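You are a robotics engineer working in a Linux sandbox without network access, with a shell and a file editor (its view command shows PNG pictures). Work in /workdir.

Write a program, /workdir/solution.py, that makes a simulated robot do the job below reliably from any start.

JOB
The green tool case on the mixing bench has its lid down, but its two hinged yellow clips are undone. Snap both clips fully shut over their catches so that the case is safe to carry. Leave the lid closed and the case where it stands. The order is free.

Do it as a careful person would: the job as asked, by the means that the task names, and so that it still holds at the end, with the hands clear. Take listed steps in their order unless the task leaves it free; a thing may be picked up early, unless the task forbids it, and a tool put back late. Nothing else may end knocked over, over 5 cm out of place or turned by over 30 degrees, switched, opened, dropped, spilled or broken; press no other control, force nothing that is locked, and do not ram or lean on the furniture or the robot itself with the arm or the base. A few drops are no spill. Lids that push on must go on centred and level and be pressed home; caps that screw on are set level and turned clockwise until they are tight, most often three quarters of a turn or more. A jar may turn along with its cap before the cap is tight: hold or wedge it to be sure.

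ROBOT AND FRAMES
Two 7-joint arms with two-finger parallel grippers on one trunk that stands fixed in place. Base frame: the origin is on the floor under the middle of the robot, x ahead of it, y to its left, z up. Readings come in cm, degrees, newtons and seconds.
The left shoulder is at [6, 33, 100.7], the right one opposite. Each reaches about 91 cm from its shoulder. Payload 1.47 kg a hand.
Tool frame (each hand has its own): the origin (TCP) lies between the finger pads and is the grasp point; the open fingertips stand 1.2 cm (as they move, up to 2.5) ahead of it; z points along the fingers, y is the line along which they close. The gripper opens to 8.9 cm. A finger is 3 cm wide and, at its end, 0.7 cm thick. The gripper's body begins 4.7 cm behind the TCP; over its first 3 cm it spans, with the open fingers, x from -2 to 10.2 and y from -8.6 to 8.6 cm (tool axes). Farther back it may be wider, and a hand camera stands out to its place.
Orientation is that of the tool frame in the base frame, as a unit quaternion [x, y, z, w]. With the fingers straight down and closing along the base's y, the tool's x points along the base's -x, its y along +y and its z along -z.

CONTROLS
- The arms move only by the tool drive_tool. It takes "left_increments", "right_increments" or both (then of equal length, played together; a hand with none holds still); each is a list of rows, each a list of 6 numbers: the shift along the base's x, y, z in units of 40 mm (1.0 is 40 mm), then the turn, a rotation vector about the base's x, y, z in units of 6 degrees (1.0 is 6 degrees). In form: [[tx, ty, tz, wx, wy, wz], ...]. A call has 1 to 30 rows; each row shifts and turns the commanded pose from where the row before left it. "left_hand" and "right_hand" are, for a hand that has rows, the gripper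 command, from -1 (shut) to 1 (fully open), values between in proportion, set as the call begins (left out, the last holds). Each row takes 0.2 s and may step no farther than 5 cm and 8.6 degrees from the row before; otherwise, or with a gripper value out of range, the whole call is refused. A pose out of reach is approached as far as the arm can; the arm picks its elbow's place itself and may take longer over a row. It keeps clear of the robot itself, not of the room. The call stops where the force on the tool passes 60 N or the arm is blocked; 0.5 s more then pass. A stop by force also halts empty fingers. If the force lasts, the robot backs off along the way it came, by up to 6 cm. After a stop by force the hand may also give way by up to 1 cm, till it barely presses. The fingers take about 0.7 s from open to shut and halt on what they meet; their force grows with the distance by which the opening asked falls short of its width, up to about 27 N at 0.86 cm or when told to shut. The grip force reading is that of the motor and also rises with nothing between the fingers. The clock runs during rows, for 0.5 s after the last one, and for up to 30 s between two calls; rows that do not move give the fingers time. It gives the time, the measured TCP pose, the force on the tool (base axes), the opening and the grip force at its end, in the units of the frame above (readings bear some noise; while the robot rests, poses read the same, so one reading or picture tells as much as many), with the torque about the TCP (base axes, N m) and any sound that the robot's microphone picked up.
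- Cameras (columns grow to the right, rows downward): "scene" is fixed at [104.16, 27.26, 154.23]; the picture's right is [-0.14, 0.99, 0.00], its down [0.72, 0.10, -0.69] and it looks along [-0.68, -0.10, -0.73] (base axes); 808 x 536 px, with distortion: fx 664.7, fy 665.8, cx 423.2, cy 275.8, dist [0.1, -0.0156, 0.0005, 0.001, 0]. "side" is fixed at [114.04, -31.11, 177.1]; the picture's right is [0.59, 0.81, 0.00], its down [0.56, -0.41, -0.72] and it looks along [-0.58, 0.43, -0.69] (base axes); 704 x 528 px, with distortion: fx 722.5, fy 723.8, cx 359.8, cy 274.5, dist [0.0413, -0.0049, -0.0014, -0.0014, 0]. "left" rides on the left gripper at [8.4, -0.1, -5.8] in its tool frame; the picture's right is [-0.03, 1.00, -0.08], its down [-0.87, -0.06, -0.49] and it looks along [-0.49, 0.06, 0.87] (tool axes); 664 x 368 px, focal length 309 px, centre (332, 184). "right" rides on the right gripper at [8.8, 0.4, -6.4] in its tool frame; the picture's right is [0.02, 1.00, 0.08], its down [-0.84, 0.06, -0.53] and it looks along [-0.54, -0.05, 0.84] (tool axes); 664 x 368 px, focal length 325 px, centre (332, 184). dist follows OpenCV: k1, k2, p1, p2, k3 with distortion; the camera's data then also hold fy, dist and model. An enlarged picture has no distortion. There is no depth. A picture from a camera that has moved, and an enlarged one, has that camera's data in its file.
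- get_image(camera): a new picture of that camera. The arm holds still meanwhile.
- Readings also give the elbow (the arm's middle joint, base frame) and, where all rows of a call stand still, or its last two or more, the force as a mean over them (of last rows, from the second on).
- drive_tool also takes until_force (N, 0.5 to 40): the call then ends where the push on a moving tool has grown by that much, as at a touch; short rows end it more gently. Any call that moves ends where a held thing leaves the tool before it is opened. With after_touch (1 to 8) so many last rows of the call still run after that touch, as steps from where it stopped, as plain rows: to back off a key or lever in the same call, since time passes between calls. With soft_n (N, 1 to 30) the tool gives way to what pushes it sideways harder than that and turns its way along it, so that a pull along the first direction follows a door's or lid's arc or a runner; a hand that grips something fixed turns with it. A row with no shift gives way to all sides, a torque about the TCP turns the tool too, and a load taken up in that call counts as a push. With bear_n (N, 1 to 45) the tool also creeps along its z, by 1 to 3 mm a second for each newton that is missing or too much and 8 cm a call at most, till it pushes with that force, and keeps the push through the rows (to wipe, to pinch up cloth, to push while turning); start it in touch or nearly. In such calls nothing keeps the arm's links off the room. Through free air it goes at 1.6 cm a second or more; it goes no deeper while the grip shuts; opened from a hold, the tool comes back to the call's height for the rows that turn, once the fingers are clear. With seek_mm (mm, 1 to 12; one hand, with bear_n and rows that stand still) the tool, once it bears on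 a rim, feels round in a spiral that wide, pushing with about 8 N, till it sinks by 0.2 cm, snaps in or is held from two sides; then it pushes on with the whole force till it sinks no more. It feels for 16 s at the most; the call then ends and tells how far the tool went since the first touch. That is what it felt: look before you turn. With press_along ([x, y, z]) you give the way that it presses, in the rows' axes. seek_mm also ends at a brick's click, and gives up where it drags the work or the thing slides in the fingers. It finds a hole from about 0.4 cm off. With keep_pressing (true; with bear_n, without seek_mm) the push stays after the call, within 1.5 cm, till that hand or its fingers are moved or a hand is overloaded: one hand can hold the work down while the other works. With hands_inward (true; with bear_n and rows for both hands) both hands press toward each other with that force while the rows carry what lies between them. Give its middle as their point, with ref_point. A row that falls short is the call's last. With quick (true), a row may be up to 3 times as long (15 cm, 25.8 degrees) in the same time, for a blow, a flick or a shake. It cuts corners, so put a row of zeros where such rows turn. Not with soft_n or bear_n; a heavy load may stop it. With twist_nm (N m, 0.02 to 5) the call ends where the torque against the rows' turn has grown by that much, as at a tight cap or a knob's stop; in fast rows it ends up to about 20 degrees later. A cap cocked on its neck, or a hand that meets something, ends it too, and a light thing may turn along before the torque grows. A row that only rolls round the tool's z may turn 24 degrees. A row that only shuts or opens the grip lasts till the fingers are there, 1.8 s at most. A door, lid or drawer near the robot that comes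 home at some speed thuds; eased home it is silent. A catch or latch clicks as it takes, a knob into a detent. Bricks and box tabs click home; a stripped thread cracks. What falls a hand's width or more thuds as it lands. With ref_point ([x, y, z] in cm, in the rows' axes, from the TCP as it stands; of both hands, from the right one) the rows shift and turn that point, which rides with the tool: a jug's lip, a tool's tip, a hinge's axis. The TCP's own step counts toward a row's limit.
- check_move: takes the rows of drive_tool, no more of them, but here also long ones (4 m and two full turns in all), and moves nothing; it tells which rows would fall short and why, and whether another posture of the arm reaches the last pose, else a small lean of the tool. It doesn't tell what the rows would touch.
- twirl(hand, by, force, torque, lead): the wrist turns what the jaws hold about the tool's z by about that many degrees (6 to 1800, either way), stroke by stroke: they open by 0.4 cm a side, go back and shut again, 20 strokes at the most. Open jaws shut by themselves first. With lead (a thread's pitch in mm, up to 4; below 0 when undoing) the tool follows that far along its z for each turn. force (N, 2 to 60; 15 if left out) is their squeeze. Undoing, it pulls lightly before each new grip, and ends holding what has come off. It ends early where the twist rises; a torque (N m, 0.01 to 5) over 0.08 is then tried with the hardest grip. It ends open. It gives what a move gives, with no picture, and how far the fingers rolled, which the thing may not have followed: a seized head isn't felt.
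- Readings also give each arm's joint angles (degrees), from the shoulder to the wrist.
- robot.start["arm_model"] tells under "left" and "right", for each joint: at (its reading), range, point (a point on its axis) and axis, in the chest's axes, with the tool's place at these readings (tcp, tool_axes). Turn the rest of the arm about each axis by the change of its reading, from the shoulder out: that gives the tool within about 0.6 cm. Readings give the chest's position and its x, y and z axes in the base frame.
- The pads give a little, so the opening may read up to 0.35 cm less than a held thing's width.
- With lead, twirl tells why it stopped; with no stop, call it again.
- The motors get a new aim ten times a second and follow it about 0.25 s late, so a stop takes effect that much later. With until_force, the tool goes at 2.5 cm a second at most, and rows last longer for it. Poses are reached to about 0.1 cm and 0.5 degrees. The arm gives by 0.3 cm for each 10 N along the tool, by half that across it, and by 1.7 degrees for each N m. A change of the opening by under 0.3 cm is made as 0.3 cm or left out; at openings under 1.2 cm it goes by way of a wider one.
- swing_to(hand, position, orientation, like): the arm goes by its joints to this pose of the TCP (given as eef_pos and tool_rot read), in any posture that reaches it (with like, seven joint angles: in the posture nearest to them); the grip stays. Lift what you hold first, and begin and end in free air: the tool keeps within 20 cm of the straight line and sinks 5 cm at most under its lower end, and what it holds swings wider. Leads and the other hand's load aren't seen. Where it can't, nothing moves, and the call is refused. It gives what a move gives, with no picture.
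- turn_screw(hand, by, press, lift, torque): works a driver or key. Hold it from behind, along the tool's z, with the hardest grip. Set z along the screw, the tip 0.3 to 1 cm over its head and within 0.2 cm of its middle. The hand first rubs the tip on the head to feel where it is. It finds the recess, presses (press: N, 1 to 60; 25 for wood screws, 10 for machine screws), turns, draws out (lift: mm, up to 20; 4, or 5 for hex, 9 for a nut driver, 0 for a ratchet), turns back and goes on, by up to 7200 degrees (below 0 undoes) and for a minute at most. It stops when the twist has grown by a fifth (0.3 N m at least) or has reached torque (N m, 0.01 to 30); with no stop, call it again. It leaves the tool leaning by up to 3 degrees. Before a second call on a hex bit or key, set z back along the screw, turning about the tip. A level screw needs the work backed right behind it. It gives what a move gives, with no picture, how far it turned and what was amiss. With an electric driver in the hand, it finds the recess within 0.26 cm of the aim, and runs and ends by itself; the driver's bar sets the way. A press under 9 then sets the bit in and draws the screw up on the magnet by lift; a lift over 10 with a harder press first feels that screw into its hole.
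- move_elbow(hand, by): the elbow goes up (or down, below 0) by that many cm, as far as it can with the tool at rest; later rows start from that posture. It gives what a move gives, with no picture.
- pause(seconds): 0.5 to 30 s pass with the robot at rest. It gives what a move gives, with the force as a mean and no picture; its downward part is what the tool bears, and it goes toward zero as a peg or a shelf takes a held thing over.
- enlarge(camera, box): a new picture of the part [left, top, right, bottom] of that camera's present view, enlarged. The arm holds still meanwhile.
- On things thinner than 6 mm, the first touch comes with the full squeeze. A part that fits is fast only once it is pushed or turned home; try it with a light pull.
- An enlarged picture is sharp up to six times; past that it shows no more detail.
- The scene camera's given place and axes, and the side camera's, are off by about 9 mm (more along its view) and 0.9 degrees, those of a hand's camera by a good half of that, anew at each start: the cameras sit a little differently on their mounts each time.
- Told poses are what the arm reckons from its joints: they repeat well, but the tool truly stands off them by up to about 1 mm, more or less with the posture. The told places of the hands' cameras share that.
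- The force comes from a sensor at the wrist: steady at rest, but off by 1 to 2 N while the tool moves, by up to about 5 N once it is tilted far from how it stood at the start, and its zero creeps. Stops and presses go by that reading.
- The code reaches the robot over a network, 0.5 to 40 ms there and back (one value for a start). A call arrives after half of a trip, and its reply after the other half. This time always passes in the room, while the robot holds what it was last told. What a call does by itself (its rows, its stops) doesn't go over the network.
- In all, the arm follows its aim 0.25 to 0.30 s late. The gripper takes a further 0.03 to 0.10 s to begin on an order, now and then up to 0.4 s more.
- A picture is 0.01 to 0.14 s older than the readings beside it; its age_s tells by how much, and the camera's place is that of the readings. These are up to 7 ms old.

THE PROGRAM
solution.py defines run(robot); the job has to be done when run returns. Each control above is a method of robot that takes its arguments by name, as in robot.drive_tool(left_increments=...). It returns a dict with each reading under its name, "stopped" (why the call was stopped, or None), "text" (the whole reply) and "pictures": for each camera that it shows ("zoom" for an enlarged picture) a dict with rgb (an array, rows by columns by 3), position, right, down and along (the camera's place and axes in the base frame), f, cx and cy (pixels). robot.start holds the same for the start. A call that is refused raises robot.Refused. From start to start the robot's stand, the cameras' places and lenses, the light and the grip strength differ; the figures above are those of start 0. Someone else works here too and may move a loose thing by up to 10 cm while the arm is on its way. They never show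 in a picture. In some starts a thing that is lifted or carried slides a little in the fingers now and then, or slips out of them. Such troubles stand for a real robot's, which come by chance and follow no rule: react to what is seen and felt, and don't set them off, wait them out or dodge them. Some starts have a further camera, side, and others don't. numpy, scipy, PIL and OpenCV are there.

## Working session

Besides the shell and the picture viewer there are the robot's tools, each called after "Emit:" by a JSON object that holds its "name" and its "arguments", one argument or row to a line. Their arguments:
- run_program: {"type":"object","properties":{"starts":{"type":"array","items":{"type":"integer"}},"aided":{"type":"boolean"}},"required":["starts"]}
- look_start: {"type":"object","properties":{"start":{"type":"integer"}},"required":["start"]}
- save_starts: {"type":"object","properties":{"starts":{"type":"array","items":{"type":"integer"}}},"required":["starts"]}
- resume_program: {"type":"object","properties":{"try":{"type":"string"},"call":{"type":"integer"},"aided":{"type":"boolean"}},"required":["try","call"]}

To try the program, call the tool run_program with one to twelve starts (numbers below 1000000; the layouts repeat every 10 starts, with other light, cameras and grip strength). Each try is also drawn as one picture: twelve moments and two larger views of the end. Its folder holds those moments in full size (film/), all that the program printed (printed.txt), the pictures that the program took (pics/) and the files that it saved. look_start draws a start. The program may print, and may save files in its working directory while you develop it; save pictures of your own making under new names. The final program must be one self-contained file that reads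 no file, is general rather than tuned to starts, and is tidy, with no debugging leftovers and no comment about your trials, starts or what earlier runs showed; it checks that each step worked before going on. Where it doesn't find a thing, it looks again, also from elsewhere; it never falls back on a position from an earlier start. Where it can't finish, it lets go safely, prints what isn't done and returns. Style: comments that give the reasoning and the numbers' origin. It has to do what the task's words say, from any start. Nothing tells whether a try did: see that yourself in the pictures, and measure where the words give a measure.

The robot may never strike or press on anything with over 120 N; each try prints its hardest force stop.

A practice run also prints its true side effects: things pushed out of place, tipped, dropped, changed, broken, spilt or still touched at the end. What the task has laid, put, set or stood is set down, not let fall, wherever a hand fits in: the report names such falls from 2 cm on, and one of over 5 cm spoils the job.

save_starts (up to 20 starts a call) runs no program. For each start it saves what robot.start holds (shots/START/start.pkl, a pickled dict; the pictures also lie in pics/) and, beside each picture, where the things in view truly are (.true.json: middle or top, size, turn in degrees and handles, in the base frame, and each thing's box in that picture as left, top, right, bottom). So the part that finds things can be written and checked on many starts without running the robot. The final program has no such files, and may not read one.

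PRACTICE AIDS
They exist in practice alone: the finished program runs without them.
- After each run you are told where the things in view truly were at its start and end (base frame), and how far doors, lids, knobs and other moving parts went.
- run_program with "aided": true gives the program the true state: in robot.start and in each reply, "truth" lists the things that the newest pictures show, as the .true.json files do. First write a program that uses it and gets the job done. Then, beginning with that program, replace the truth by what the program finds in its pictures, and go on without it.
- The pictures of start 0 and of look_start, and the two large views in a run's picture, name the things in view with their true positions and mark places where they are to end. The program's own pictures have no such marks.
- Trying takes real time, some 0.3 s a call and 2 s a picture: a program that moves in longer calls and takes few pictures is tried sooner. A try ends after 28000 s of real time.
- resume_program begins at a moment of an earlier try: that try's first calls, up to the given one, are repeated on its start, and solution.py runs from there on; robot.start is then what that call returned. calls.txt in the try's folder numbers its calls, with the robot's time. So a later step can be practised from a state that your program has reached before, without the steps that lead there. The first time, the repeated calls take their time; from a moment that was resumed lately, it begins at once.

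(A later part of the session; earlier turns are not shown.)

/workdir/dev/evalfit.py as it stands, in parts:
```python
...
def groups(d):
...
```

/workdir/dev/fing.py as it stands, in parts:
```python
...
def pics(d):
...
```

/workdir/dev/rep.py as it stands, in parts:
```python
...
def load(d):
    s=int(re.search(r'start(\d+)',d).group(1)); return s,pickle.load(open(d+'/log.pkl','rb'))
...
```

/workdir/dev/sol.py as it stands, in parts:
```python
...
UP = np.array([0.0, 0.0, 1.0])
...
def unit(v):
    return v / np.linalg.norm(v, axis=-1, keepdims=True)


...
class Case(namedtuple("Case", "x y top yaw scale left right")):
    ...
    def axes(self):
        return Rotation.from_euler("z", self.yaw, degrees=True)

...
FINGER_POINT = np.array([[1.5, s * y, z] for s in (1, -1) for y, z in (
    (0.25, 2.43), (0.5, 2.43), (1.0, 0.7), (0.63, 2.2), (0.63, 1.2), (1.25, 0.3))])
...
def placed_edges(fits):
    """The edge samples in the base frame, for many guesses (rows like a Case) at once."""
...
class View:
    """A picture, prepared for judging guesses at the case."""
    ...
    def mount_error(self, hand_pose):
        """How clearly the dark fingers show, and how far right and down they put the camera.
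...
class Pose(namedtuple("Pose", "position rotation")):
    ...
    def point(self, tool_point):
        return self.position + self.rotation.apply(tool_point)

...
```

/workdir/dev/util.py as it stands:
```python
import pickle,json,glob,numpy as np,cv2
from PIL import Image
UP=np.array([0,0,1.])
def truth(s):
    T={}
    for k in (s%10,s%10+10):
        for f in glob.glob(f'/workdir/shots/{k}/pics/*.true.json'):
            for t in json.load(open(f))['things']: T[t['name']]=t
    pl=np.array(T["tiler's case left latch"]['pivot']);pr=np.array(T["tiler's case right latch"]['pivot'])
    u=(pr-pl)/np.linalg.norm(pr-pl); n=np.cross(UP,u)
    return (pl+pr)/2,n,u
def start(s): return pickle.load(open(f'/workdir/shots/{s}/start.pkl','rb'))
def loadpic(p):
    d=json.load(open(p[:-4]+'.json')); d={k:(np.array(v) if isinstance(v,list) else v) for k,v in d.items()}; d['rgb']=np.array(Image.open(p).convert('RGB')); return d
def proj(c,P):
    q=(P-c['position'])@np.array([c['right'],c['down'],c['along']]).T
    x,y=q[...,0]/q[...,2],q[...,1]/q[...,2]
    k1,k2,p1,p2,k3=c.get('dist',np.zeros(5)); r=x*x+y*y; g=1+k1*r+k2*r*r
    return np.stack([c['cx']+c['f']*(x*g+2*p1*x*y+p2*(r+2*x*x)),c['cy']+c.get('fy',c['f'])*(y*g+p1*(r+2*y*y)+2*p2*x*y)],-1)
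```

```bash
cd /workdir/dev; cat p2_vision.py
```

```text
# ------------------------------------------------------------------ seeing the case

class Case(namedtuple("Case", "x y top yaw scale left right")):
    """Where the case stands, and how far each clip leans out from upright."""

    @property
    def axes(self):
        return Rotation.from_euler("z", self.yaw, degrees=True)

    @property
    def inward(self):
        return self.axes.apply([1.0, 0.0, 0.0])

    def at(self, x, y, z):
        return np.array(self[:3]) + self.scale * self.axes.apply([x, y, z])


def edge_samples():
    """Points along the edges of the box, the label and the upright clips.

    Each has its part, its place on the axis of the edge's rounding, the way out across
    the edge, the way along it and the rounding's radius.
    """
    x, y, z = np.eye(3)
    samples = []
    half_depth, thin = (REAR - FRONT) / 2, CLIP_HALF_THICKNESS
    middle, label = (FRONT + half_depth) * x - ROUNDING * z, LABEL_X * x
    for s in (1, -1):
        samples += [("box", middle + s * (half_depth - ROUNDING) * x + t * y, s * x, y, ROUNDING)
                    for t in (-15, -13, -7.5, -5.5, -3.5, 3.5, 5.5, 7.5, 13, 15)]  # between the fittings
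        samples += [("box", middle + s * (HALF_WIDTH - ROUNDING) * y + t * x, s * y, x, ROUNDING)
                    for t in np.linspace(-10, 10, 7)]
        samples += [("label", label + s * LABEL_HALF_DEPTH * x + t * y, s * x, y, 0)
                    for t in (-7, -5.5, 5.5, 7)]  # beside the lettering
        samples += [("label", label + s * LABEL_HALF_WIDTH * y + t * x, s * y, x, 0)
                    for t in (-0.6, 0.6)]
    for clip in CLIPS:
        middle = CLIP_Y[clip] * y + (HINGE_Z + CLIP_LENGTH / 2) * z
        for s, t in product((1, -1), (-1, 0, 1)):
            samples += [(clip, middle + s * (CLIP_HALF_WIDTH - thin) * y + t * z, s * y, z, thin),
                        (clip, middle + s * (CLIP_LENGTH / 2 - thin) * z + t * y, s * z, y, thin)]
    return [np.array(column) for column in zip(*samples)]


PART, EDGE_POINT, EDGE_OUT, EDGE_ALONG, EDGE_RADIUS = edge_samples()
GREENER, BRIGHTER, YELLOWER = range(3)
CHANNEL = np.select([PART == "box", PART == "label"], [GREENER, BRIGHTER], YELLOWER)
# How far to either side of an edge one can probe and still be on and just off the part.
WIDEST_PROBE = np.where(PART == "box", 4.0, 1.4)
# The outline of the shut fingers' upper side in the tool's frame, and the way out across it.
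FINGER_POINT = np.array([[1.5, s * y, z] for s in (1, -1) for y, z in (
    (0.25, 2.43), (0.5, 2.43), (1.0, 0.7), (0.63, 2.2), (0.63, 1.2), (1.25, 0.3))])
FINGER_OUT = np.array([way for s in (1, -1) for way in [[0, 0, 1]] * 3 + [[0, s, 0]] * 3])


def placed_edges(fits):
    """The edge samples in the base frame, for many guesses (rows like a Case) at once."""
    lean = np.radians(fits[:, 5:6] * (PART == "left") + fits[:, 6:7] * (PART == "right"))
    yaw = np.radians(fits[:, 3:4])
    cos_lean, sin_lean, cos_yaw, sin_yaw = np.cos(lean), np.sin(lean), np.cos(yaw), np.sin(yaw)

    def turned(v):
        x = v[:, 0] * cos_lean - v[:, 2] * sin_lean
        z = v[:, 0] * sin_lean + v[:, 2] * cos_lean
        return np.stack([x * cos_yaw - v[:, 1] * sin_yaw, x * sin_yaw + v[:, 1] * cos_yaw, z], -1)

    local = turned(EDGE_POINT - HINGE_Z * UP) + HINGE_Z * UP
    return fits[:, None, :3] + fits[:, None, 4:5] * local, turned(EDGE_OUT), turned(EDGE_ALONG)


class View:
    """A picture, prepared for judging guesses at the case."""

    def __init__(self, picture):
        self.eye = np.array(picture["position"])
        self.axes = np.array([picture[k] for k in ("right", "down", "along")])
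        self.focal = np.array([picture["f"], picture.get("fy", picture["f"])])
        self.centre = np.array([picture["cx"], picture["cy"]]) - 0.5
        self.k1, self.k2 = picture.get("dist", (0, 0))[:2]  # the other terms move under a pixel
        # Steps in log colour depend on neither exposure nor colour cast; the offset keeps
        # the grain of dark pixels down. Channels: greener, brighter, yellower, each in units
        # of about half the step that box, label and clip show against what is around them.
        rgb = cv2.GaussianBlur(np.asarray(picture["rgb"], np.float32), (0, 0), 0.8)
        r, g, b = np.log(rgb + 10).transpose(2, 0, 1)
        self.colour = np.stack([(g - r) / 0.12, r / 0.4, ((r + g) / 2 - b) / 0.35], -1)

    def sample(self, points, channel):
        """The colour at these points; NaN outside the picture."""
        q = (points - self.eye) @ self.axes.T
        xy = q[..., :2] / np.maximum(q[..., 2:], 1e-3)
        r2 = np.minimum((xy ** 2).sum(-1, keepdims=True), 3)
        pixel = np.rint(self.centre + self.focal * xy * (1 + self.k1 * r2 + self.k2 * r2 ** 2))
        inside = np.clip(pixel, 0, np.array(self.colour.shape[1::-1]) - 1).astype(int)
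        seen = (pixel == inside).all(-1) & (q[..., 2] > 3)
        return np.where(seen, self.colour[inside[..., 1], inside[..., 0], channel], np.nan)

    def step(self, points, reach, channel):
        """Near 1 where the colour drops within that reach to either side of a point."""
        drop = self.sample(points - reach, channel) - self.sample(points + reach, channel)
        return np.tanh(np.nan_to_num(drop))

    def mount_error(self, hand_pose):
        """How clearly the dark fingers show, and how far right and down they put the camera.

        A hand's camera sits up to 1 cm off its told place, a third of a clip's width.
        """
        errors = np.array(list(product(np.arange(-1.5, 1.5, 0.05), repeat=2)))
        points = hand_pose.point(FINGER_POINT) - (errors @ self.axes[:2])[:, None]
        out = hand_pose.rotation.apply(FINGER_OUT)
        clarity = np.mean([-self.step(points, probe * out, BRIGHTER) for probe in (0.06, 0.15)], (0, 2))
        return clarity.max(), tuple(errors[clarity.argmax()])

    def support(self, edges, probe):
        """For each sample, near 1 where the expected colour step lies within the probe's reach."""
        points, out, along = edges
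        # A wall that faces the camera is as green as the lid, so the outline is at its foot.
        facing = (PART == "box") & (((self.eye - points) * out).sum(-1) > ROUNDING)
        points = points - facing[..., None] * (HEIGHT - 2 * ROUNDING) * UP
        # A rounded edge shows where the line of sight grazes it.
        graze = unit(np.cross(along, points - self.eye))
        points = points + graze * (EDGE_RADIUS * np.sign((graze * out).sum(-1)))[..., None]
        return self.step(points, out * np.minimum(probe, WIDEST_PROBE)[:, None], CHANNEL)


def score(views, fits, probe):
    """About how many edge samples the pictures bear out, for each guess."""
    totals = []
    for batch in np.array_split(fits, 1 + len(fits) // 2000):
        edges = placed_edges(batch)
        totals.append(sum(view.support(edges, probe).sum(1) for view in views))
    return np.concatenate(totals)


def best_fit(views, guesses, top_known):
    """Improve guesses by random steps, keeping fewer of them while the probe narrows.

    A picture can't tell a larger case from a nearer one, so the height is free until
    the lid has been touched, and the scale from then on.
    """
    rng = np.random.default_rng(0)
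    spread = np.array([0.5, 0.5, 0 if top_known else 0.5, 2.0, 0.015 if top_known else 0, 0, 0])
    fits = guesses
    for probe, keep, trials, rounds in ((3.0, 240, 5, 3), (1.6, 120, 10, 5), (0.8, 20, 30, 6),
                                        (0.4, 4, 80, 6), (0.2, 1, 150, 10)):
        fits = fits[np.argsort(-score(views, fits, probe))[:keep]]
        for _ in range(rounds):
            shape = (len(fits), trials)
            steps = rng.normal(size=(*shape, 7)) * spread * probe * rng.random((*shape, 1))
            # Mostly small changes of the clips' lean, now and then a leap.
            steps[..., 5:] = rng.normal(size=(*shape, 2)) * 60 * rng.random((*shape, 2)) ** 6
            steps[:, 0] = 0
            tried = fits[:, None] + steps
            tried[..., 4:] = np.clip(tried[..., 4:], [0.9, -2, -2], [1.1, 100, 100])
            scores = score(views, tried.reshape(-1, 7), probe).reshape(shape)
            fits = tried[np.arange(len(fits)), scores.argmax(1)]
    return Case(*fits[0])


def guesses_anywhere(count=40000):
    """Any place within the arms' reach, any heading, on a bench of any working height."""
    low, high = [5, -95, 88, -180, 1, 60, 60], [100, 95, 104, 180, 1, 90, 90]
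    return np.random.default_rng(1).uniform(low, high, (count, 7))


def guesses_near(case, count=8000):
    """Around the last sighting, out to beyond the 10 cm by which someone may move a thing."""
    rng = np.random.default_rng(2)
    steps = rng.uniform(-1, 1, (count, 7)) * [16, 16, 0, 35, 0, 0, 0]
    return np.array(case) + steps * np.sqrt(np.linspace(0, 1, count))[:, None]


def evidence(view, case, *parts, probe=0.5):
    return view.support(placed_edges(np.array([case])), probe)[0, np.isin(PART, parts)].sum()
```

```bash
cd /workdir/dev; ls ../runs | tail -20; cat rep.py; cat ov.py; python3 rep.py fit,plan,stop ../runs/022_start11; cat ../runs/022_start11/printed.txt; ls ../runs/022_start11/pics
```

```text
017_start4
017_start8
018_start4
018_start8
019_start2
019_start4
020_start0
020_start2
020_start4
020_start5
020_start6
021_start0
022_start10
022_start11
022_start12
022_start15
022_start17
022_start20
022_start25
022_start27
import sys,pickle,re
from util import *
f=lambda v,k=1:' '.join('%.*f'%(k,x) for x in np.ravel(v))
def load(d):
    s=int(re.search(r'start(\d+)',d).group(1)); return s,pickle.load(open(d+'/log.pkl','rb'))
def frame(T):
    pl=np.array(T["tiler's case left latch"]['pivot']);pr=np.array(T["tiler's case right latch"]['pivot'])
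    u=(pl-pr)/np.linalg.norm(pr-pl); n=np.cross(u,UP); return (pl+pr)/2+5.3*UP,np.array([n,u,UP])
if __name__=='__main__':
  want=sys.argv[1].split(',')
  for d in sys.argv[2:]:
    s,L=load(d); o,n,u=truth(s); O,M=o+5.3*UP,np.array([n,-u,UP]); T={}
    for e in L:
        if isinstance(e['out'],dict):
            for t in e['out'].get('truth') or []:
                if 'latch' in t['name']: O[2]=t['pivot'][2]+5.3
    print('==',d); k=0
    for e in L:
        r=e['out']
        if 'kw' in e: k+=1
        if isinstance(r,dict):
            for t in r.get('truth') or []: T[t['name']]=t
        ang=[T.get(f"tiler's case {c} latch",{}).get('now') for c in('left','right')]
        if e['kind']=='best_fit' and 'fit' in want:
            try: O2,M2=frame(T)
            except KeyError: O2,M2=O,M
            print(k,'fit',f(M2@(np.array(r[:3])-O2),2),'yaw %.1f sc %.3f ang %.0f %.0f'%((r[3]-np.degrees(np.arctan2(M2[0,1],M2[0,0]))+180)%360-180,r[4],r[5],r[6]),ang)
        elif e['kind']=='choose_stances' and 'plan' in want: print(k,'plan',r)
        elif e['kind']=='check_move' and 'check' in want: print(k,r['text'][:200])
        elif 'kw' in e and 'clock' in r and (set(want)&set(e['stack']) or 'all' in want or ('stop' in want and (r.get('stopped') or r.get('heard')))) and e['kind']!='get_image':
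            from scipy.spatial.transform import Rotation as R
            print(k,[x for x in e['stack'] if x not in('drive','travel','w','call','<genexpr>')][:2][-1][:8],*[h[0].upper()+' F '+f(M@r[h+'_wrist_force'],0)+' @ '+f(M@(r[h+'_eef_pos']+R.from_quat(r[h+'_tool_rot']).apply([1.5,0,2.43])-O)) for h in('left','right') if h+'_eef_pos' in r],'|',*ang,r.get('heard',''),(r.get('stopped') or '')[28:62])
import sys
from rep import *
import sol
def fits(d):
    s,L=load(d); pics=sorted(p for p in glob.glob(d+'/pics/*.png') if '/000_' not in p); i=0; cur=[]; out=[]; fresh=True
    for e in L:
        if e['kind']=='get_image':
            if fresh: cur=[]; fresh=False
            cur.append(pics[i]); i+=1
        elif e['kind']=='best_fit' and cur: out.append((sol.Case(*e['out']),cur)); fresh=True
    return out
def draw(p,c):
    P=loadpic(p); v=sol.View(P); E=sol.placed_edges(np.array([c])); su=v.support(E,.5)[0]; im=P['rgb'][...,::-1].copy()
    for q,w in zip(proj(P,E[0][0]),su):
        if abs(q).max()<2000: cv2.circle(im,(int(q[0]),int(q[1])),2,(255,0,255) if w>.4 else (0,0,255) if w<-.2 else (255,255,0),-1)
    cv2.putText(im,p[-13:]+' %.0f %.0f %.0f %.0f'%tuple(sol.evidence(v,c,k) for k in('box','label','left','right')),(5,360),0,.7,(0,255,255),2)
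    return im
if __name__=='__main__':
    F=fits(sys.argv[1]); ims=[]
    for k in sys.argv[2:]:
        c,ps=F[int(k)]; ims+=[cv2.resize(draw(p,c),(664,368)) for p in ps]
    if len(ims)%2: ims.append(ims[0]*0)
    cv2.imwrite('/workdir/dev/ov.png',np.vstack([np.hstack(ims[i:i+2]) for i in range(0,len(ims),2)]))
== ../runs/022_start11
6 fit -0.08 0.42 -1.31 yaw -0.3 sc 1.000 ang 85 85 [80.0, 80.0]
8 fit -0.37 0.57 -1.04 yaw -0.2 sc 1.000 ang 88 85 [80.0, 80.0]
10 touch_li L F -0 -0 -1 @ -32.1 26.2 26.1 R F -0 -0 0 @ 6.6 2.8 1.8 | 80.0 80.0  d): the force on the tool changed 
11 touch_li L F 0 -0 -1 @ -32.1 26.2 26.1 R F 0 -0 0 @ 6.6 2.8 1.8 | 80.0 80.0  ): the force on the tool changed b
12 fit -0.24 0.32 -0.02 yaw -0.3 sc 0.969 ang 85 78 [80.0, 80.0]
16 plan [('left', 10.2, 15, 50), ('right', 10, 40, 45)]
18 fit -0.28 1.01 -0.02 yaw 1.7 sc 0.903 ang 100 65 [80.0, 80.0]
21 hook_rea L F -0 0 -1 @ -7.0 9.3 8.8 R F 0 -0 1 @ 25.2 12.2 2.4 | 80.0 80.0  d): the force on the tool changed 
22 hook_rea L F 0 0 -1 @ -7.0 9.3 8.8 R F 0 0 1 @ 25.2 12.2 2.4 | 80.0 80.0  ): the force on the tool changed b
24 hook_rea L F -0 -0 -0 @ -7.0 9.3 8.8 R F 0 0 1 @ 25.9 12.2 2.4 | 80.0 80.0  d): the force on the tool changed 
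25 hook_rea L F -0 0 -0 @ -7.0 9.3 8.8 R F 0 0 1 @ 25.9 12.2 2.4 | 80.0 80.0  ): the force on the tool changed b
27 hook_rea L F -0 -0 -0 @ -7.0 9.3 8.8 R F -0 -0 1 @ 24.7 12.2 2.4 | 80.0 80.0  d): the force on the tool changed 
28 hook_rea L F -0 -0 -0 @ -7.0 9.3 8.8 R F -0 -0 1 @ 24.7 12.2 2.4 | 80.0 80.0  ): the force on the tool changed b
34 plan [('left', 10.2, 15, 50), ('right', 6, 40, 45)]
36 fit -0.28 0.51 -0.02 yaw 1.3 sc 0.933 ang 73 94 [80.0, 80.0]
39 hook_rea L F -0 0 -0 @ -7.2 9.1 9.0 R F 0 0 1 @ 26.1 8.2 2.4 | 80.0 80.0  d): the force on the tool changed 
40 hook_rea L F -0 0 -0 @ -7.2 9.1 9.0 R F 0 0 1 @ 26.1 8.2 2.4 | 80.0 80.0  ): the force on the tool changed b
42 hook_rea L F 0 0 -0 @ -7.2 9.1 9.0 R F 1 -0 0 @ 27.0 8.1 1.7 | 80.0 80.0  d): the force on the tool changed 
85 steer L F -12 2 5 @ -0.1 10.2 -1.2 R F 20 -2 6 @ 26.5 8.0 1.9 | 0.0 80.0 click 
91 fit 0.40 0.47 -0.02 yaw -1.2 sc 0.978 ang 31 100 [0.0, 80.0]
97 plan [('left', 10.2, 15, 50), ('right', 6, 40, 45)]
99 fit -0.20 0.54 -0.02 yaw 1.1 sc 0.926 ang -2 90 [0.0, 80.0]
102 hook_rea L F -1 0 -0 @ -6.4 9.7 8.8 R F 0 0 1 @ 25.9 8.3 2.4 | 0.0 80.0  d): the force on the tool changed 
103 hook_rea L F -0 -0 -0 @ -6.4 9.7 8.8 R F 0 0 1 @ 25.9 8.2 2.4 | 0.0 80.0  ): the force on the tool changed b
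105 hook_rea L F -0 0 -0 @ -6.4 9.7 8.8 R F 1 0 1 @ 26.6 8.1 1.9 | 0.0 80.0  d): the force on the tool changed 
106 hook_rea L F -0 1 -0 @ -6.4 9.7 8.8 R F 2 0 1 @ 26.6 8.2 1.9 | 0.0 80.0  ): the force on the tool changed b
108 hook_rea L F -0 0 -0 @ -6.4 9.7 8.8 R F -0 -0 1 @ 25.5 8.2 2.4 | 0.0 80.0  d): the force on the tool changed 
109 hook_rea L F 0 0 -0 @ -6.4 9.7 8.8 R F 0 0 1 @ 25.5 8.2 2.4 | 0.0 80.0  ): the force on the tool changed b
115 plan [('left', -10.2, 15, 50), ('right', -14, 40, 70)]
117 fit 0.34 -0.15 -0.02 yaw -1.3 sc 0.979 ang 16 98 [0.0, 80.0]
150 steer L F -16 3 0 @ -0.4 -9.8 -1.7 R F 20 -4 6 @ 27.4 -12.8 -0.2 | 0.0 0.5 click 
156 fit 0.74 -0.23 -0.02 yaw 0.1 sc 0.959 ang 23 36 [0.0, 0.0]
162 plan [('left', -10.2, 15, 50), ('right', -14, 40, 70)]
164 fit 0.71 -0.16 -0.02 yaw 0.0 sc 0.964 ang 24 31 [0.0, 0.0]
235 plan [('left', -10.2, 15, 50), ('right', -14, 40, 70)]
237 fit 0.59 -0.34 -0.02 yaw 1.0 sc 0.965 ang 16 31 [0.0, 0.0]
The left clip: something stands close behind the case.
The left clip: it isn't seen upright.
The left clip: no hand can stand over it.
The left clip: something stands close behind the case.
The left clip: no hand can stand over it.
The left clip: no hand can stand over it.
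The right clip: it isn't seen upright.
The right clip: it doesn't click.
The right clip: the robot refused a call (it found no way there; nothing moved).
The right clip: it doesn't click.
The right clip: the robot refused a call (it found no way there; nothing moved).
The right clip: the robot refused a call (it found no way there; nothing moved).
NOT DONE: the left clip isn't shut.
NOT DONE: the right clip isn't shut.
000_left.json
000_left.png
000_right.json
000_right.png
000_scene.json
000_scene.png
000_side.json
000_side.png
012_right.json
012_right.png
024_left.json
024_left.png
025_right.json
025_right.png
049_left.json
049_left.png
050_right.json
050_right.png
115_right.json
115_right.png
116_left.json
116_left.png
126_left.json
126_left.png
127_right.json
127_right.png
148_left.json
148_left.png
149_right.json
149_right.png
192_right.json
192_right.png
193_left.json
193_left.png
203_left.json
203_left.png
204_right.json
204_right.png
286_left.json
286_left.png
287_right.json
287_right.png
```

```bash
cd /workdir/dev; python3 ov.py ../runs/022_start11 1 2 4 7; python3 - <<'E'
import json
for t in json.load(open('/workdir/shots/11/pics/000_scene.true.json')) if False else []: pass
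import glob
p=glob.glob('/workdir/shots/11/**/*scene*.true.json',recursive=True)
d=json.load(open(p[0]))
for t in (d if isinstance(d,list) else d.get('things',d)):
    if 'case' in str(t.get('name')): print(t)
E
```

```text
{'name': "tiler's case left latch", 'centre': [66.3, -0.2, 92.1], 'handles': [[65.2, 1.0, 92.2]], 'moves': 'turns', 'axis': [-0.74, -0.67, 0.0], 'pivot': [67.5, -1.5, 91.8], 'now': 80.0, 'shut_open': [0.0, 80.0], 'box': [276, 476, 319, 509]}
{'name': "tiler's case right latch", 'centre': [51.3, -13.9, 92.1], 'handles': [[50.2, -12.7, 92.2]], 'moves': 'turns', 'axis': [-0.74, -0.67, 0.0], 'pivot': [52.4, -15.2, 91.8], 'now': 80.0, 'shut_open': [0.0, 80.0], 'box': [303, 315, 338, 339]}
{'name': "tiler's case lid", 'centre': [68.3, -17.5, 96.4], 'handles': [[59.7, -8.0, 96.2]], 'moves': 'turns', 'axis': [0.74, 0.67, 0.0], 'pivot': [76.6, -26.6, 93.8], 'now': -0.0, 'shut_open': [0.0, 105.0], 'box': [-6, 256, 305, 544]}
{'name': "tiler's case", 'centre': [68.5, -17.6, 90.4], 'size': [34.0, 24.0, 6.8], 'yaw': -138.0, 'tilt': 0, 'foot_top_z': [87.0, 93.8], 'box': [261, 281, 310, 541]}
```

View /workdir/dev/ov.png

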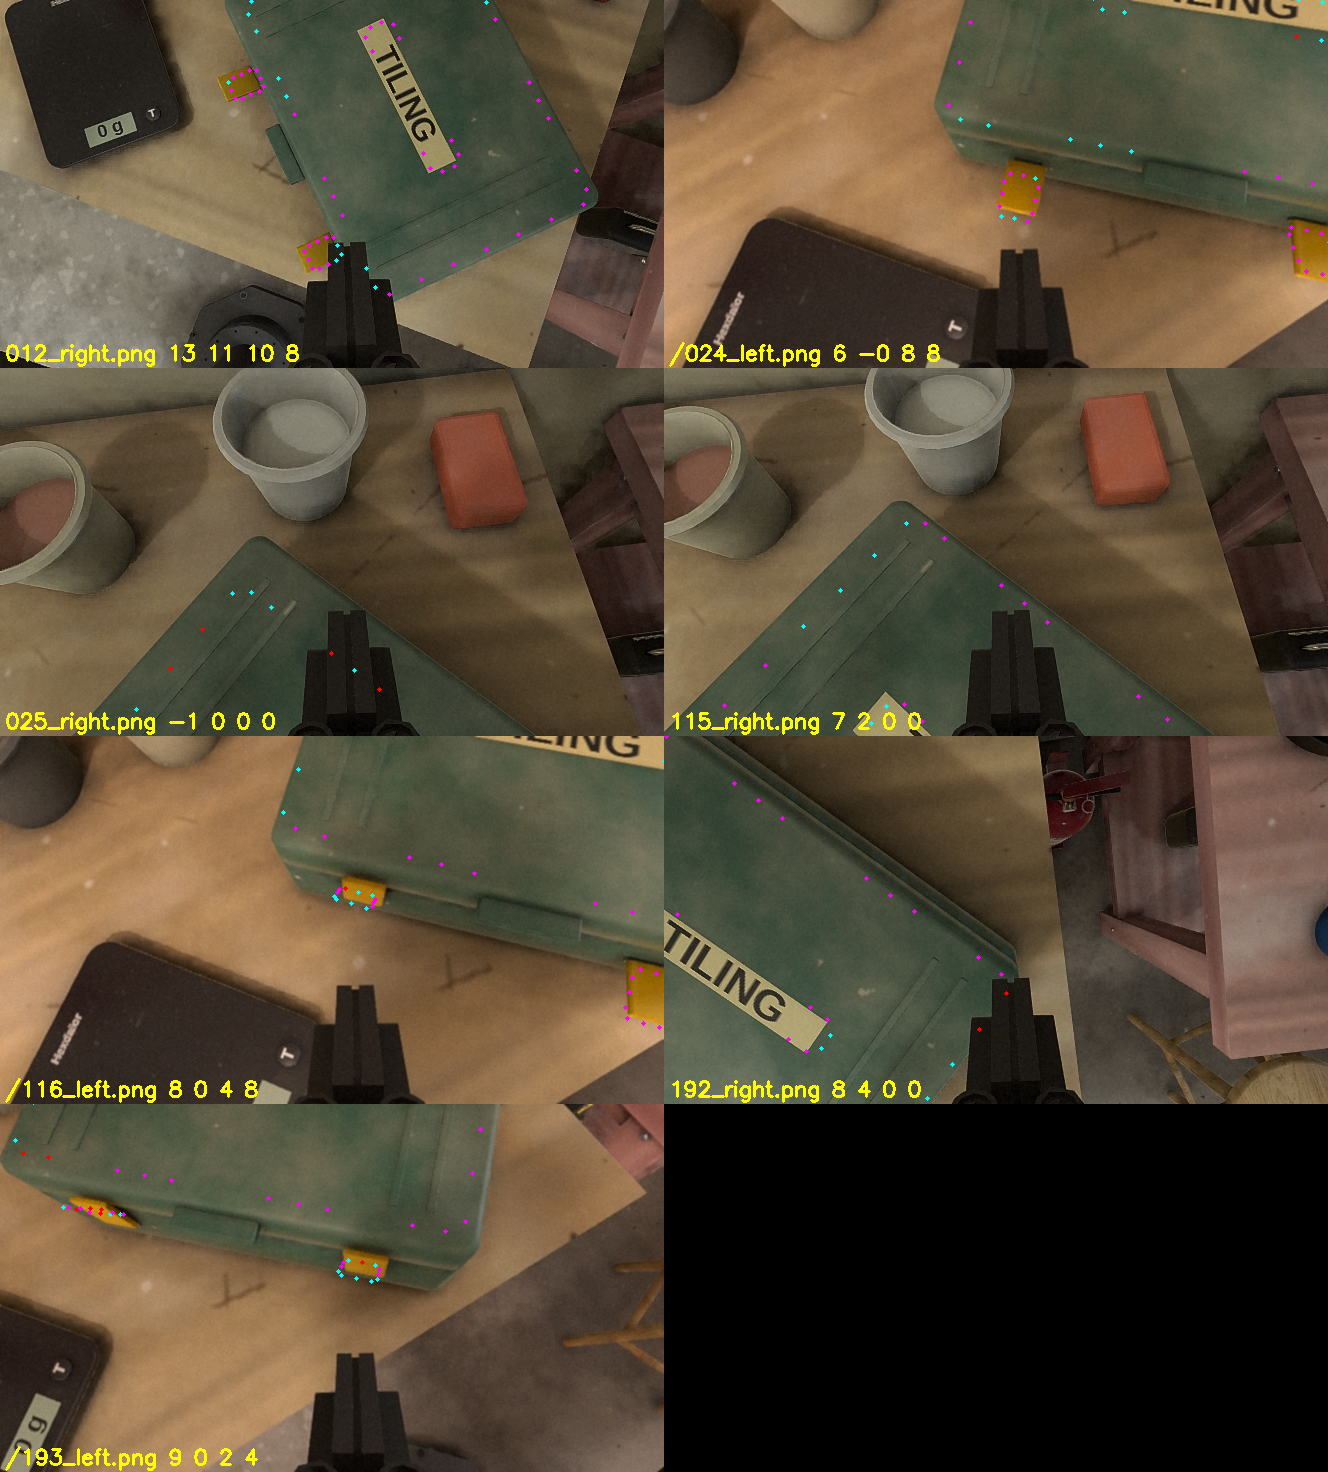

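```bash
cd /workdir/dev; cat evalfit.py; cat util.py | head -60
```

```text
import sys,os
from rep import *
import sol
from multiprocessing import Pool
def groups(d):
    s,L=load(d); pics=sorted(p for p in glob.glob(d+'/pics/*.png') if '/000_' not in p); i=0; T={}; out=[]; last=None
    if sum(e['kind']=='get_image' for e in L)!=len(pics): return []
    for e in L:
        r=e['out']
        if isinstance(r,dict):
            for t in r.get('truth') or []: T[t['name']]=t
        if e['kind']=='get_image':
            try: O,M=frame(T)
            except KeyError: i+=1; continue
            c=sol.Case(*O,np.degrees(np.arctan2(M[0,1],M[0,0])),1,*[T[f"tiler's case {k} latch"]['now'] for k in sol.CLIPS])
            kind='scout' if 'look_down_on' in e['stack'] else 'close'
            if last=='get_image': out.append(('pair',c,[pics[i-1],pics[i]]))
            out.append((kind,c,[pics[i]])); i+=1
        last=e['kind']
    return out
def job(g):
    kind,c,ps=g; V=[sol.View(loadpic(p)) for p in ps]
    import fing
    for v,p in zip(V,ps):
        for q,h,pose,w in fing.pics(p.split('/pics')[0]):
            if q==p:
                cl,e=v.mount_error(pose); v.info='%.2f %.2f %.2f'%(cl,*e)
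                if cl>.3: v.eye+=e@v.axes[:2]
    r=sol.best_fit(V,sol.guesses_near(c._replace(x=c.x+.7,y=c.y-.6,yaw=c.yaw+1.5,left=80,right=80)),True)
    e=[c.axes.apply(r.at(0,y,-5.3)-c.at(0,y,-5.3),inverse=True) for y in(10.2,-10.2)]+[c.axes.apply(r.at(24.6,0,0)-c.at(24.6,0,0),inverse=True)]
    eye=c.axes.apply(V[0].eye-c[:3],inverse=True)
    if kind=='close': kind='front' if eye[0]<3 else 'rear'
    return kind,ps[0][8:],np.r_[e[0][:2],e[1][:2],e[2][0],r.yaw-c.yaw,r.left-c.left,r.right-c.right],[sum(sol.evidence(v,r,k) for v in V) for k in('box','label','left','right')],(c.left,c.right),getattr(V[0],"info","")
if __name__=='__main__':
    G=[g for d in sys.argv[2:] if os.path.exists(d+'/log.pkl') for g in groups(d) if not any('scene' in p for p in g[2])]
    R=Pool(os.cpu_count()).map(job,G); pickle.dump(R,open('ev.pkl','wb'))
    for k in('scout','pair','front'):
        E=np.array([r[2] for r in R if r[0]==k]); print(k,len(E),'mean',f(E.mean(0),2),'| sd',f(E.std(0),2),'| max',f(abs(E).max(0),2),'| min ev',f(np.min([r[3] for r in R if r[0]==k],0),0))
        if k in sys.argv[1]:
            for r in R:
                if r[0]==k: print('  ',r[1].replace('/pics','')[:-4],f(r[2][:5],1),'|',f(r[2][5:],0),'|',f(r[3],0),'|',f(r[4],0),r[5])
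import pickle,json,glob,numpy as np,cv2
from PIL import Image
UP=np.array([0,0,1.])
def truth(s):
    T={}
    for k in (s%10,s%10+10):
        for f in glob.glob(f'/workdir/shots/{k}/pics/*.true.json'):
            for t in json.load(open(f))['things']: T[t['name']]=t
    pl=np.array(T["tiler's case left latch"]['pivot']);pr=np.array(T["tiler's case right latch"]['pivot'])
    u=(pr-pl)/np.linalg.norm(pr-pl); n=np.cross(UP,u)
    return (pl+pr)/2,n,u
def start(s): return pickle.load(open(f'/workdir/shots/{s}/start.pkl','rb'))
def loadpic(p):
    d=json.load(open(p[:-4]+'.json')); d={k:(np.array(v) if isinstance(v,list) else v) for k,v in d.items()}; d['rgb']=np.array(Image.open(p).convert('RGB')); return d
def proj(c,P):
    q=(P-c['position'])@np.array([c['right'],c['down'],c['along']]).T
    x,y=q[...,0]/q[...,2],q[...,1]/q[...,2]
    k1,k2,p1,p2,k3=c.get('dist',np.zeros(5)); r=x*x+y*y; g=1+k1*r+k2*r*r
    return np.stack([c['cx']+c['f']*(x*g+2*p1*x*y+p2*(r+2*x*x)),c['cy']+c.get('fy',c['f'])*(y*g+p1*(r+2*y*y)+2*p2*x*y)],-1)
```

```bash
cd /workdir/dev; cat fing.py; python3 evalfit.py scout,pair,front ../runs/022_start11; cat > tov.py <<'E'
import sys
from rep import *
import sol, evalfit, fing
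d=sys.argv[1]; G=[g for g in evalfit.groups(d) if g[0]!='pair']
ims=[]
for k in sys.argv[2:]:
    kind,c,ps=[g for g in G if k in g[2][0]][0]; p=ps[0]
    P=loadpic(p); v=sol.View(P)
    pose=[x for x in fing.pics(d) if x[0]==p][0][2]
    cl,e=v.mount_error(pose); print(p,cl,e)
    im=cv2.resize(P['rgb'][...,::-1].copy(),None,fx=2,fy=2,interpolation=cv2.INTER_CUBIC)
    for col,ee in(((255,255,0),(0,0)),((255,0,255),e)):
        Q=dict(P); Q['position']=P['position']+np.array(ee)@v.axes[:2]
        pts,out,al=sol.placed_edges(np.array([c])); eye=Q['position']
        facing=(sol.PART=='box')&(((eye-pts)*out).sum(-1)>sol.ROUNDING); pts=pts-facing[...,None]*(sol.HEIGHT-2*sol.ROUNDING)*UP
        g=sol.unit(np.cross(al,pts-eye)); pts=pts+g*(sol.EDGE_RADIUS*np.sign((g*out).sum(-1)))[...,None]
        for q in proj(Q,np.vstack([pts[0],pose.point(sol.FINGER_POINT)])):
            if abs(q).max()<2000: cv2.circle(im,(int(q[0]*2),int(q[1]*2)),2,col,-1)
    ims.append(im)
cv2.imwrite('ov.png',np.vstack(ims))
E
python3 tov.py ../runs/022_start11 024_left 116_left
```

```text
from evalfit import *
from scipy.spatial.transform import Rotation as R
S=sol
def pics(d):
    s,L=load(d); P=sorted(p for p in glob.glob(d+'/pics/*.png') if '/000_' not in p); i=0; rd={}
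    if sum(e['kind']=='get_image' for e in L)!=len(P): return
    for e in L:
        if isinstance(e['out'],dict): rd.update(e['out'])
        if e['kind']=='get_image':
            h=e['kw']['camera']
            if h in S.HANDS: yield P[i],h,S.Pose(np.array(rd[h+'_eef_pos']),R.from_quat(rd[h+'_tool_rot'])),rd[h+'_width']
            i+=1
if __name__=='__main__':
    ims=[];seen=set()
    for d in sys.argv[1:]:
        for p,h,pose,w in pics(d):
            key=(d.split('start')[1],h)
            if key in seen: continue
            seen.add(key); P=loadpic(p); q=proj(P,pose.point([[1.5,s*.7,z] for s in(1,-1) for z in(2.43,1.43,.43)])); c=q[[0,3]].mean(0).astype(int)
            im=cv2.resize(P['rgb'][c[1]-30:c[1]+60,c[0]-50:c[0]+50,::-1],None,fx=2,fy=2)
            for u in q: cv2.circle(im,tuple(((u-c+[50,30])*2).astype(int).tolist()),2,(255,0,255),-1)
            cv2.putText(im,'%s%s %.2f'%(key[0],h[0],w),(2,14),0,.5,(0,255,255),1); ims.append(im)
    while len(ims)%6: ims.append(ims[0]*0)
    cv2.imwrite('ov.png',np.vstack([np.hstack(ims[i:i+6]) for i in range(0,len(ims),6)]))
scout 1 mean -0.23 0.01 -0.29 0.66 -1.04 -0.18 5.48 2.94 | sd 0.00 0.00 0.00 0.00 0.00 0.00 0.00 0.00 | max 0.23 0.01 0.29 0.66 1.04 0.18 5.48 2.94 | min ev 20 12 12 11
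   022_start11/012_right -0.2 0.0 -0.3 0.7 -1.0 | -0 5 3 | 20 12 12 11 | 80 80 0.61 0.70 0.15
pair 8 mean 0.34 -0.30 0.38 0.59 -0.72 0.14 18.65 18.79 | sd 0.53 0.29 0.34 0.60 0.94 0.95 11.72 14.01 | max 0.83 0.64 0.84 1.92 2.69 1.94 31.52 33.47 | min ev 12 2 7 4
   022_start11/024_left -0.6 -0.0 -0.0 1.9 -2.7 | 2 -1 -10 | 16 2 12 5 | 80 80 0.53 -0.15 0.55
   022_start11/049_left 0.1 -0.0 0.2 0.2 -0.2 | 0 20 12 | 22 4 12 4 | 80 80 0.52 -0.25 0.50
   022_start11/115_right 0.6 0.2 0.2 0.6 -0.1 | -1 32 20 | 19 4 11 6 | 0 80 0.52 0.70 0.10
   022_start11/126_left -0.4 -0.3 -0.1 1.2 -2.0 | 1 -0 14 | 18 3 12 6 | 0 80 0.59 -0.20 0.50
   022_start11/148_left 0.7 -0.5 0.3 0.2 -0.3 | -1 20 15 | 19 9 9 12 | 0 80 0.60 -0.20 0.50
   022_start11/192_right 0.8 -0.6 0.8 0.3 -0.2 | -0 29 33 | 17 6 7 12 | 0 0 0.65 0.75 0.15
   022_start11/203_left 0.8 -0.6 0.8 0.2 -0.1 | -0 25 33 | 12 7 8 12 | 0 0 0.57 -0.25 0.55
   022_start11/286_left 0.7 -0.6 0.8 0.2 -0.2 | 0 24 33 | 17 7 7 12 | 0 0 0.56 -0.25 0.50
front 8 mean -0.45 -0.95 0.08 0.79 -2.28 1.61 3.22 18.08 | sd 0.10 0.75 0.37 0.79 0.37 1.33 7.30 12.50 | max 0.55 1.90 0.57 1.90 2.74 3.39 19.99 32.91 | min ev 8 0 11 7
   022_start11/024_left -0.3 -0.2 -0.3 1.8 -2.7 | 0 10 2 | 11 1 12 7 | 80 80 0.53 -0.15 0.55
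   022_start11/049_left -0.3 -0.1 -0.3 1.9 -2.7 | 0 20 1 | 11 2 12 9 | 80 80 0.52 -0.25 0.50
   022_start11/116_left -0.5 -0.3 -0.3 1.3 -2.2 | 1 -2 15 | 10 1 12 8 | 0 80 0.51 -0.25 0.55
   022_start11/126_left -0.4 -0.3 -0.0 1.2 -2.0 | 1 -0 9 | 11 3 12 7 | 0 80 0.59 -0.20 0.50
   022_start11/148_left -0.5 -1.7 -0.2 0.2 -2.6 | 1 -2 20 | 12 0 12 12 | 0 80 0.60 -0.20 0.50
   022_start11/193_left -0.5 -1.3 0.5 0.0 -1.6 | 3 1 33 | 8 0 11 12 | 0 0 0.61 -0.25 0.55
   022_start11/203_left -0.5 -1.9 0.5 -0.1 -2.2 | 3 1 33 | 10 0 12 12 | 0 0 0.57 -0.25 0.55
   022_start11/286_left -0.5 -1.8 0.6 -0.0 -2.1 | 3 -2 31 | 12 0 12 12 | 0 0 0.56 -0.25 0.50
../runs/022_start11/pics/024_left.png 0.5331115 (np.float64(-0.1499999999999988), np.float64(0.5500000000000016))
../runs/022_start11/pics/116_left.png 0.5060745 (np.float64(-0.2499999999999989), np.float64(0.5500000000000016))
```

View /workdir/dev/ov.png

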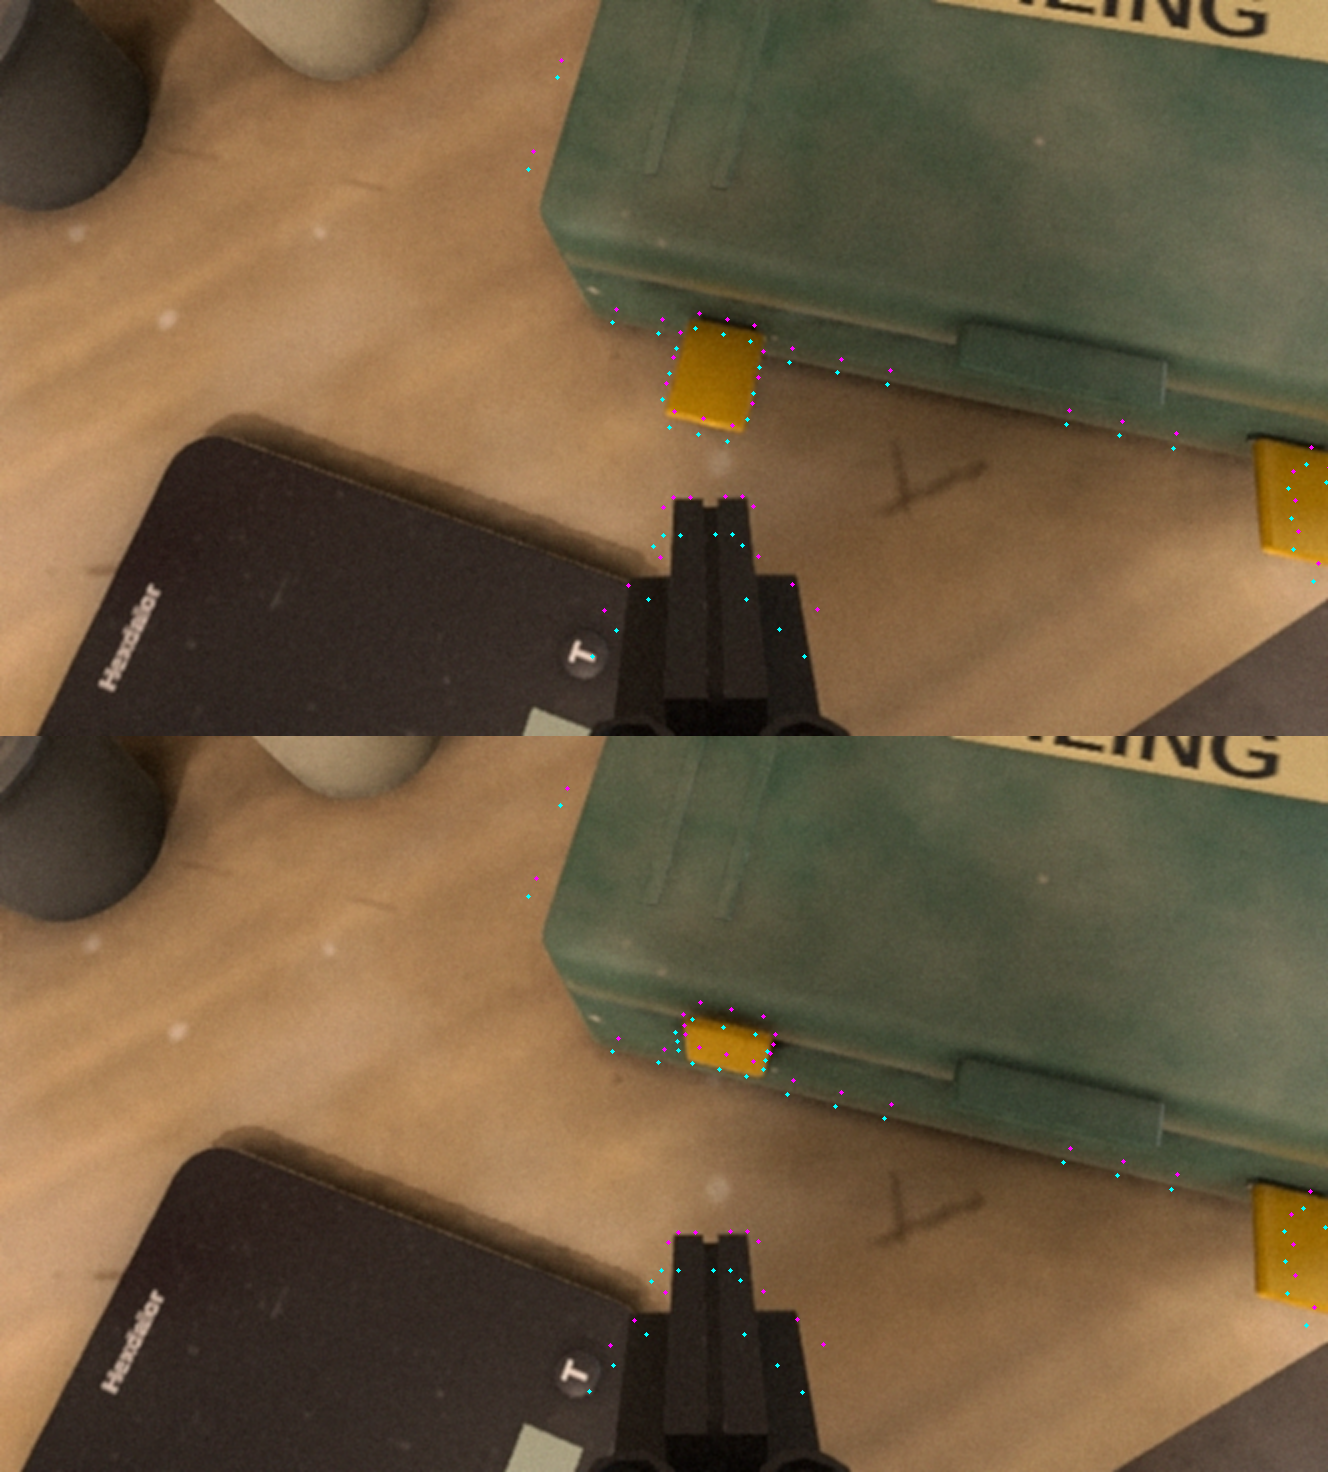

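```bash
cd /workdir/dev; cat > fo.py <<'E'
import sys
from util import *
import sol
from scipy.spatial.transform import Rotation as R
ims=[]
for s in (11,0,3):
    st=start(s)
    for h in sol.HANDS:
        P=st['pictures'][h]; P={k:(np.array(v) if isinstance(v,list) else v) for k,v in P.items()}
        pose=sol.Pose(np.array(st[h+'_eef_pos']),R.from_quat(st[h+'_tool_rot']))
        im=P['rgb'][...,::-1].copy()
        pts=sol.FINGER_POINT+np.c_[np.zeros(12),np.sign(sol.FINGER_POINT[:,1])*4.45,np.full(12,-1.23)]
        for q in proj(P,pose.point(pts)): cv2.circle(im,(int(q[0]),int(q[1])),2,(255,0,255),-1)
        ims.append(im)
cv2.imwrite('ov.png',np.vstack([np.hstack(ims[i:i+2]) for i in range(0,len(ims),2)]))
E
python3 fo.py
```

```text
(no output)
```

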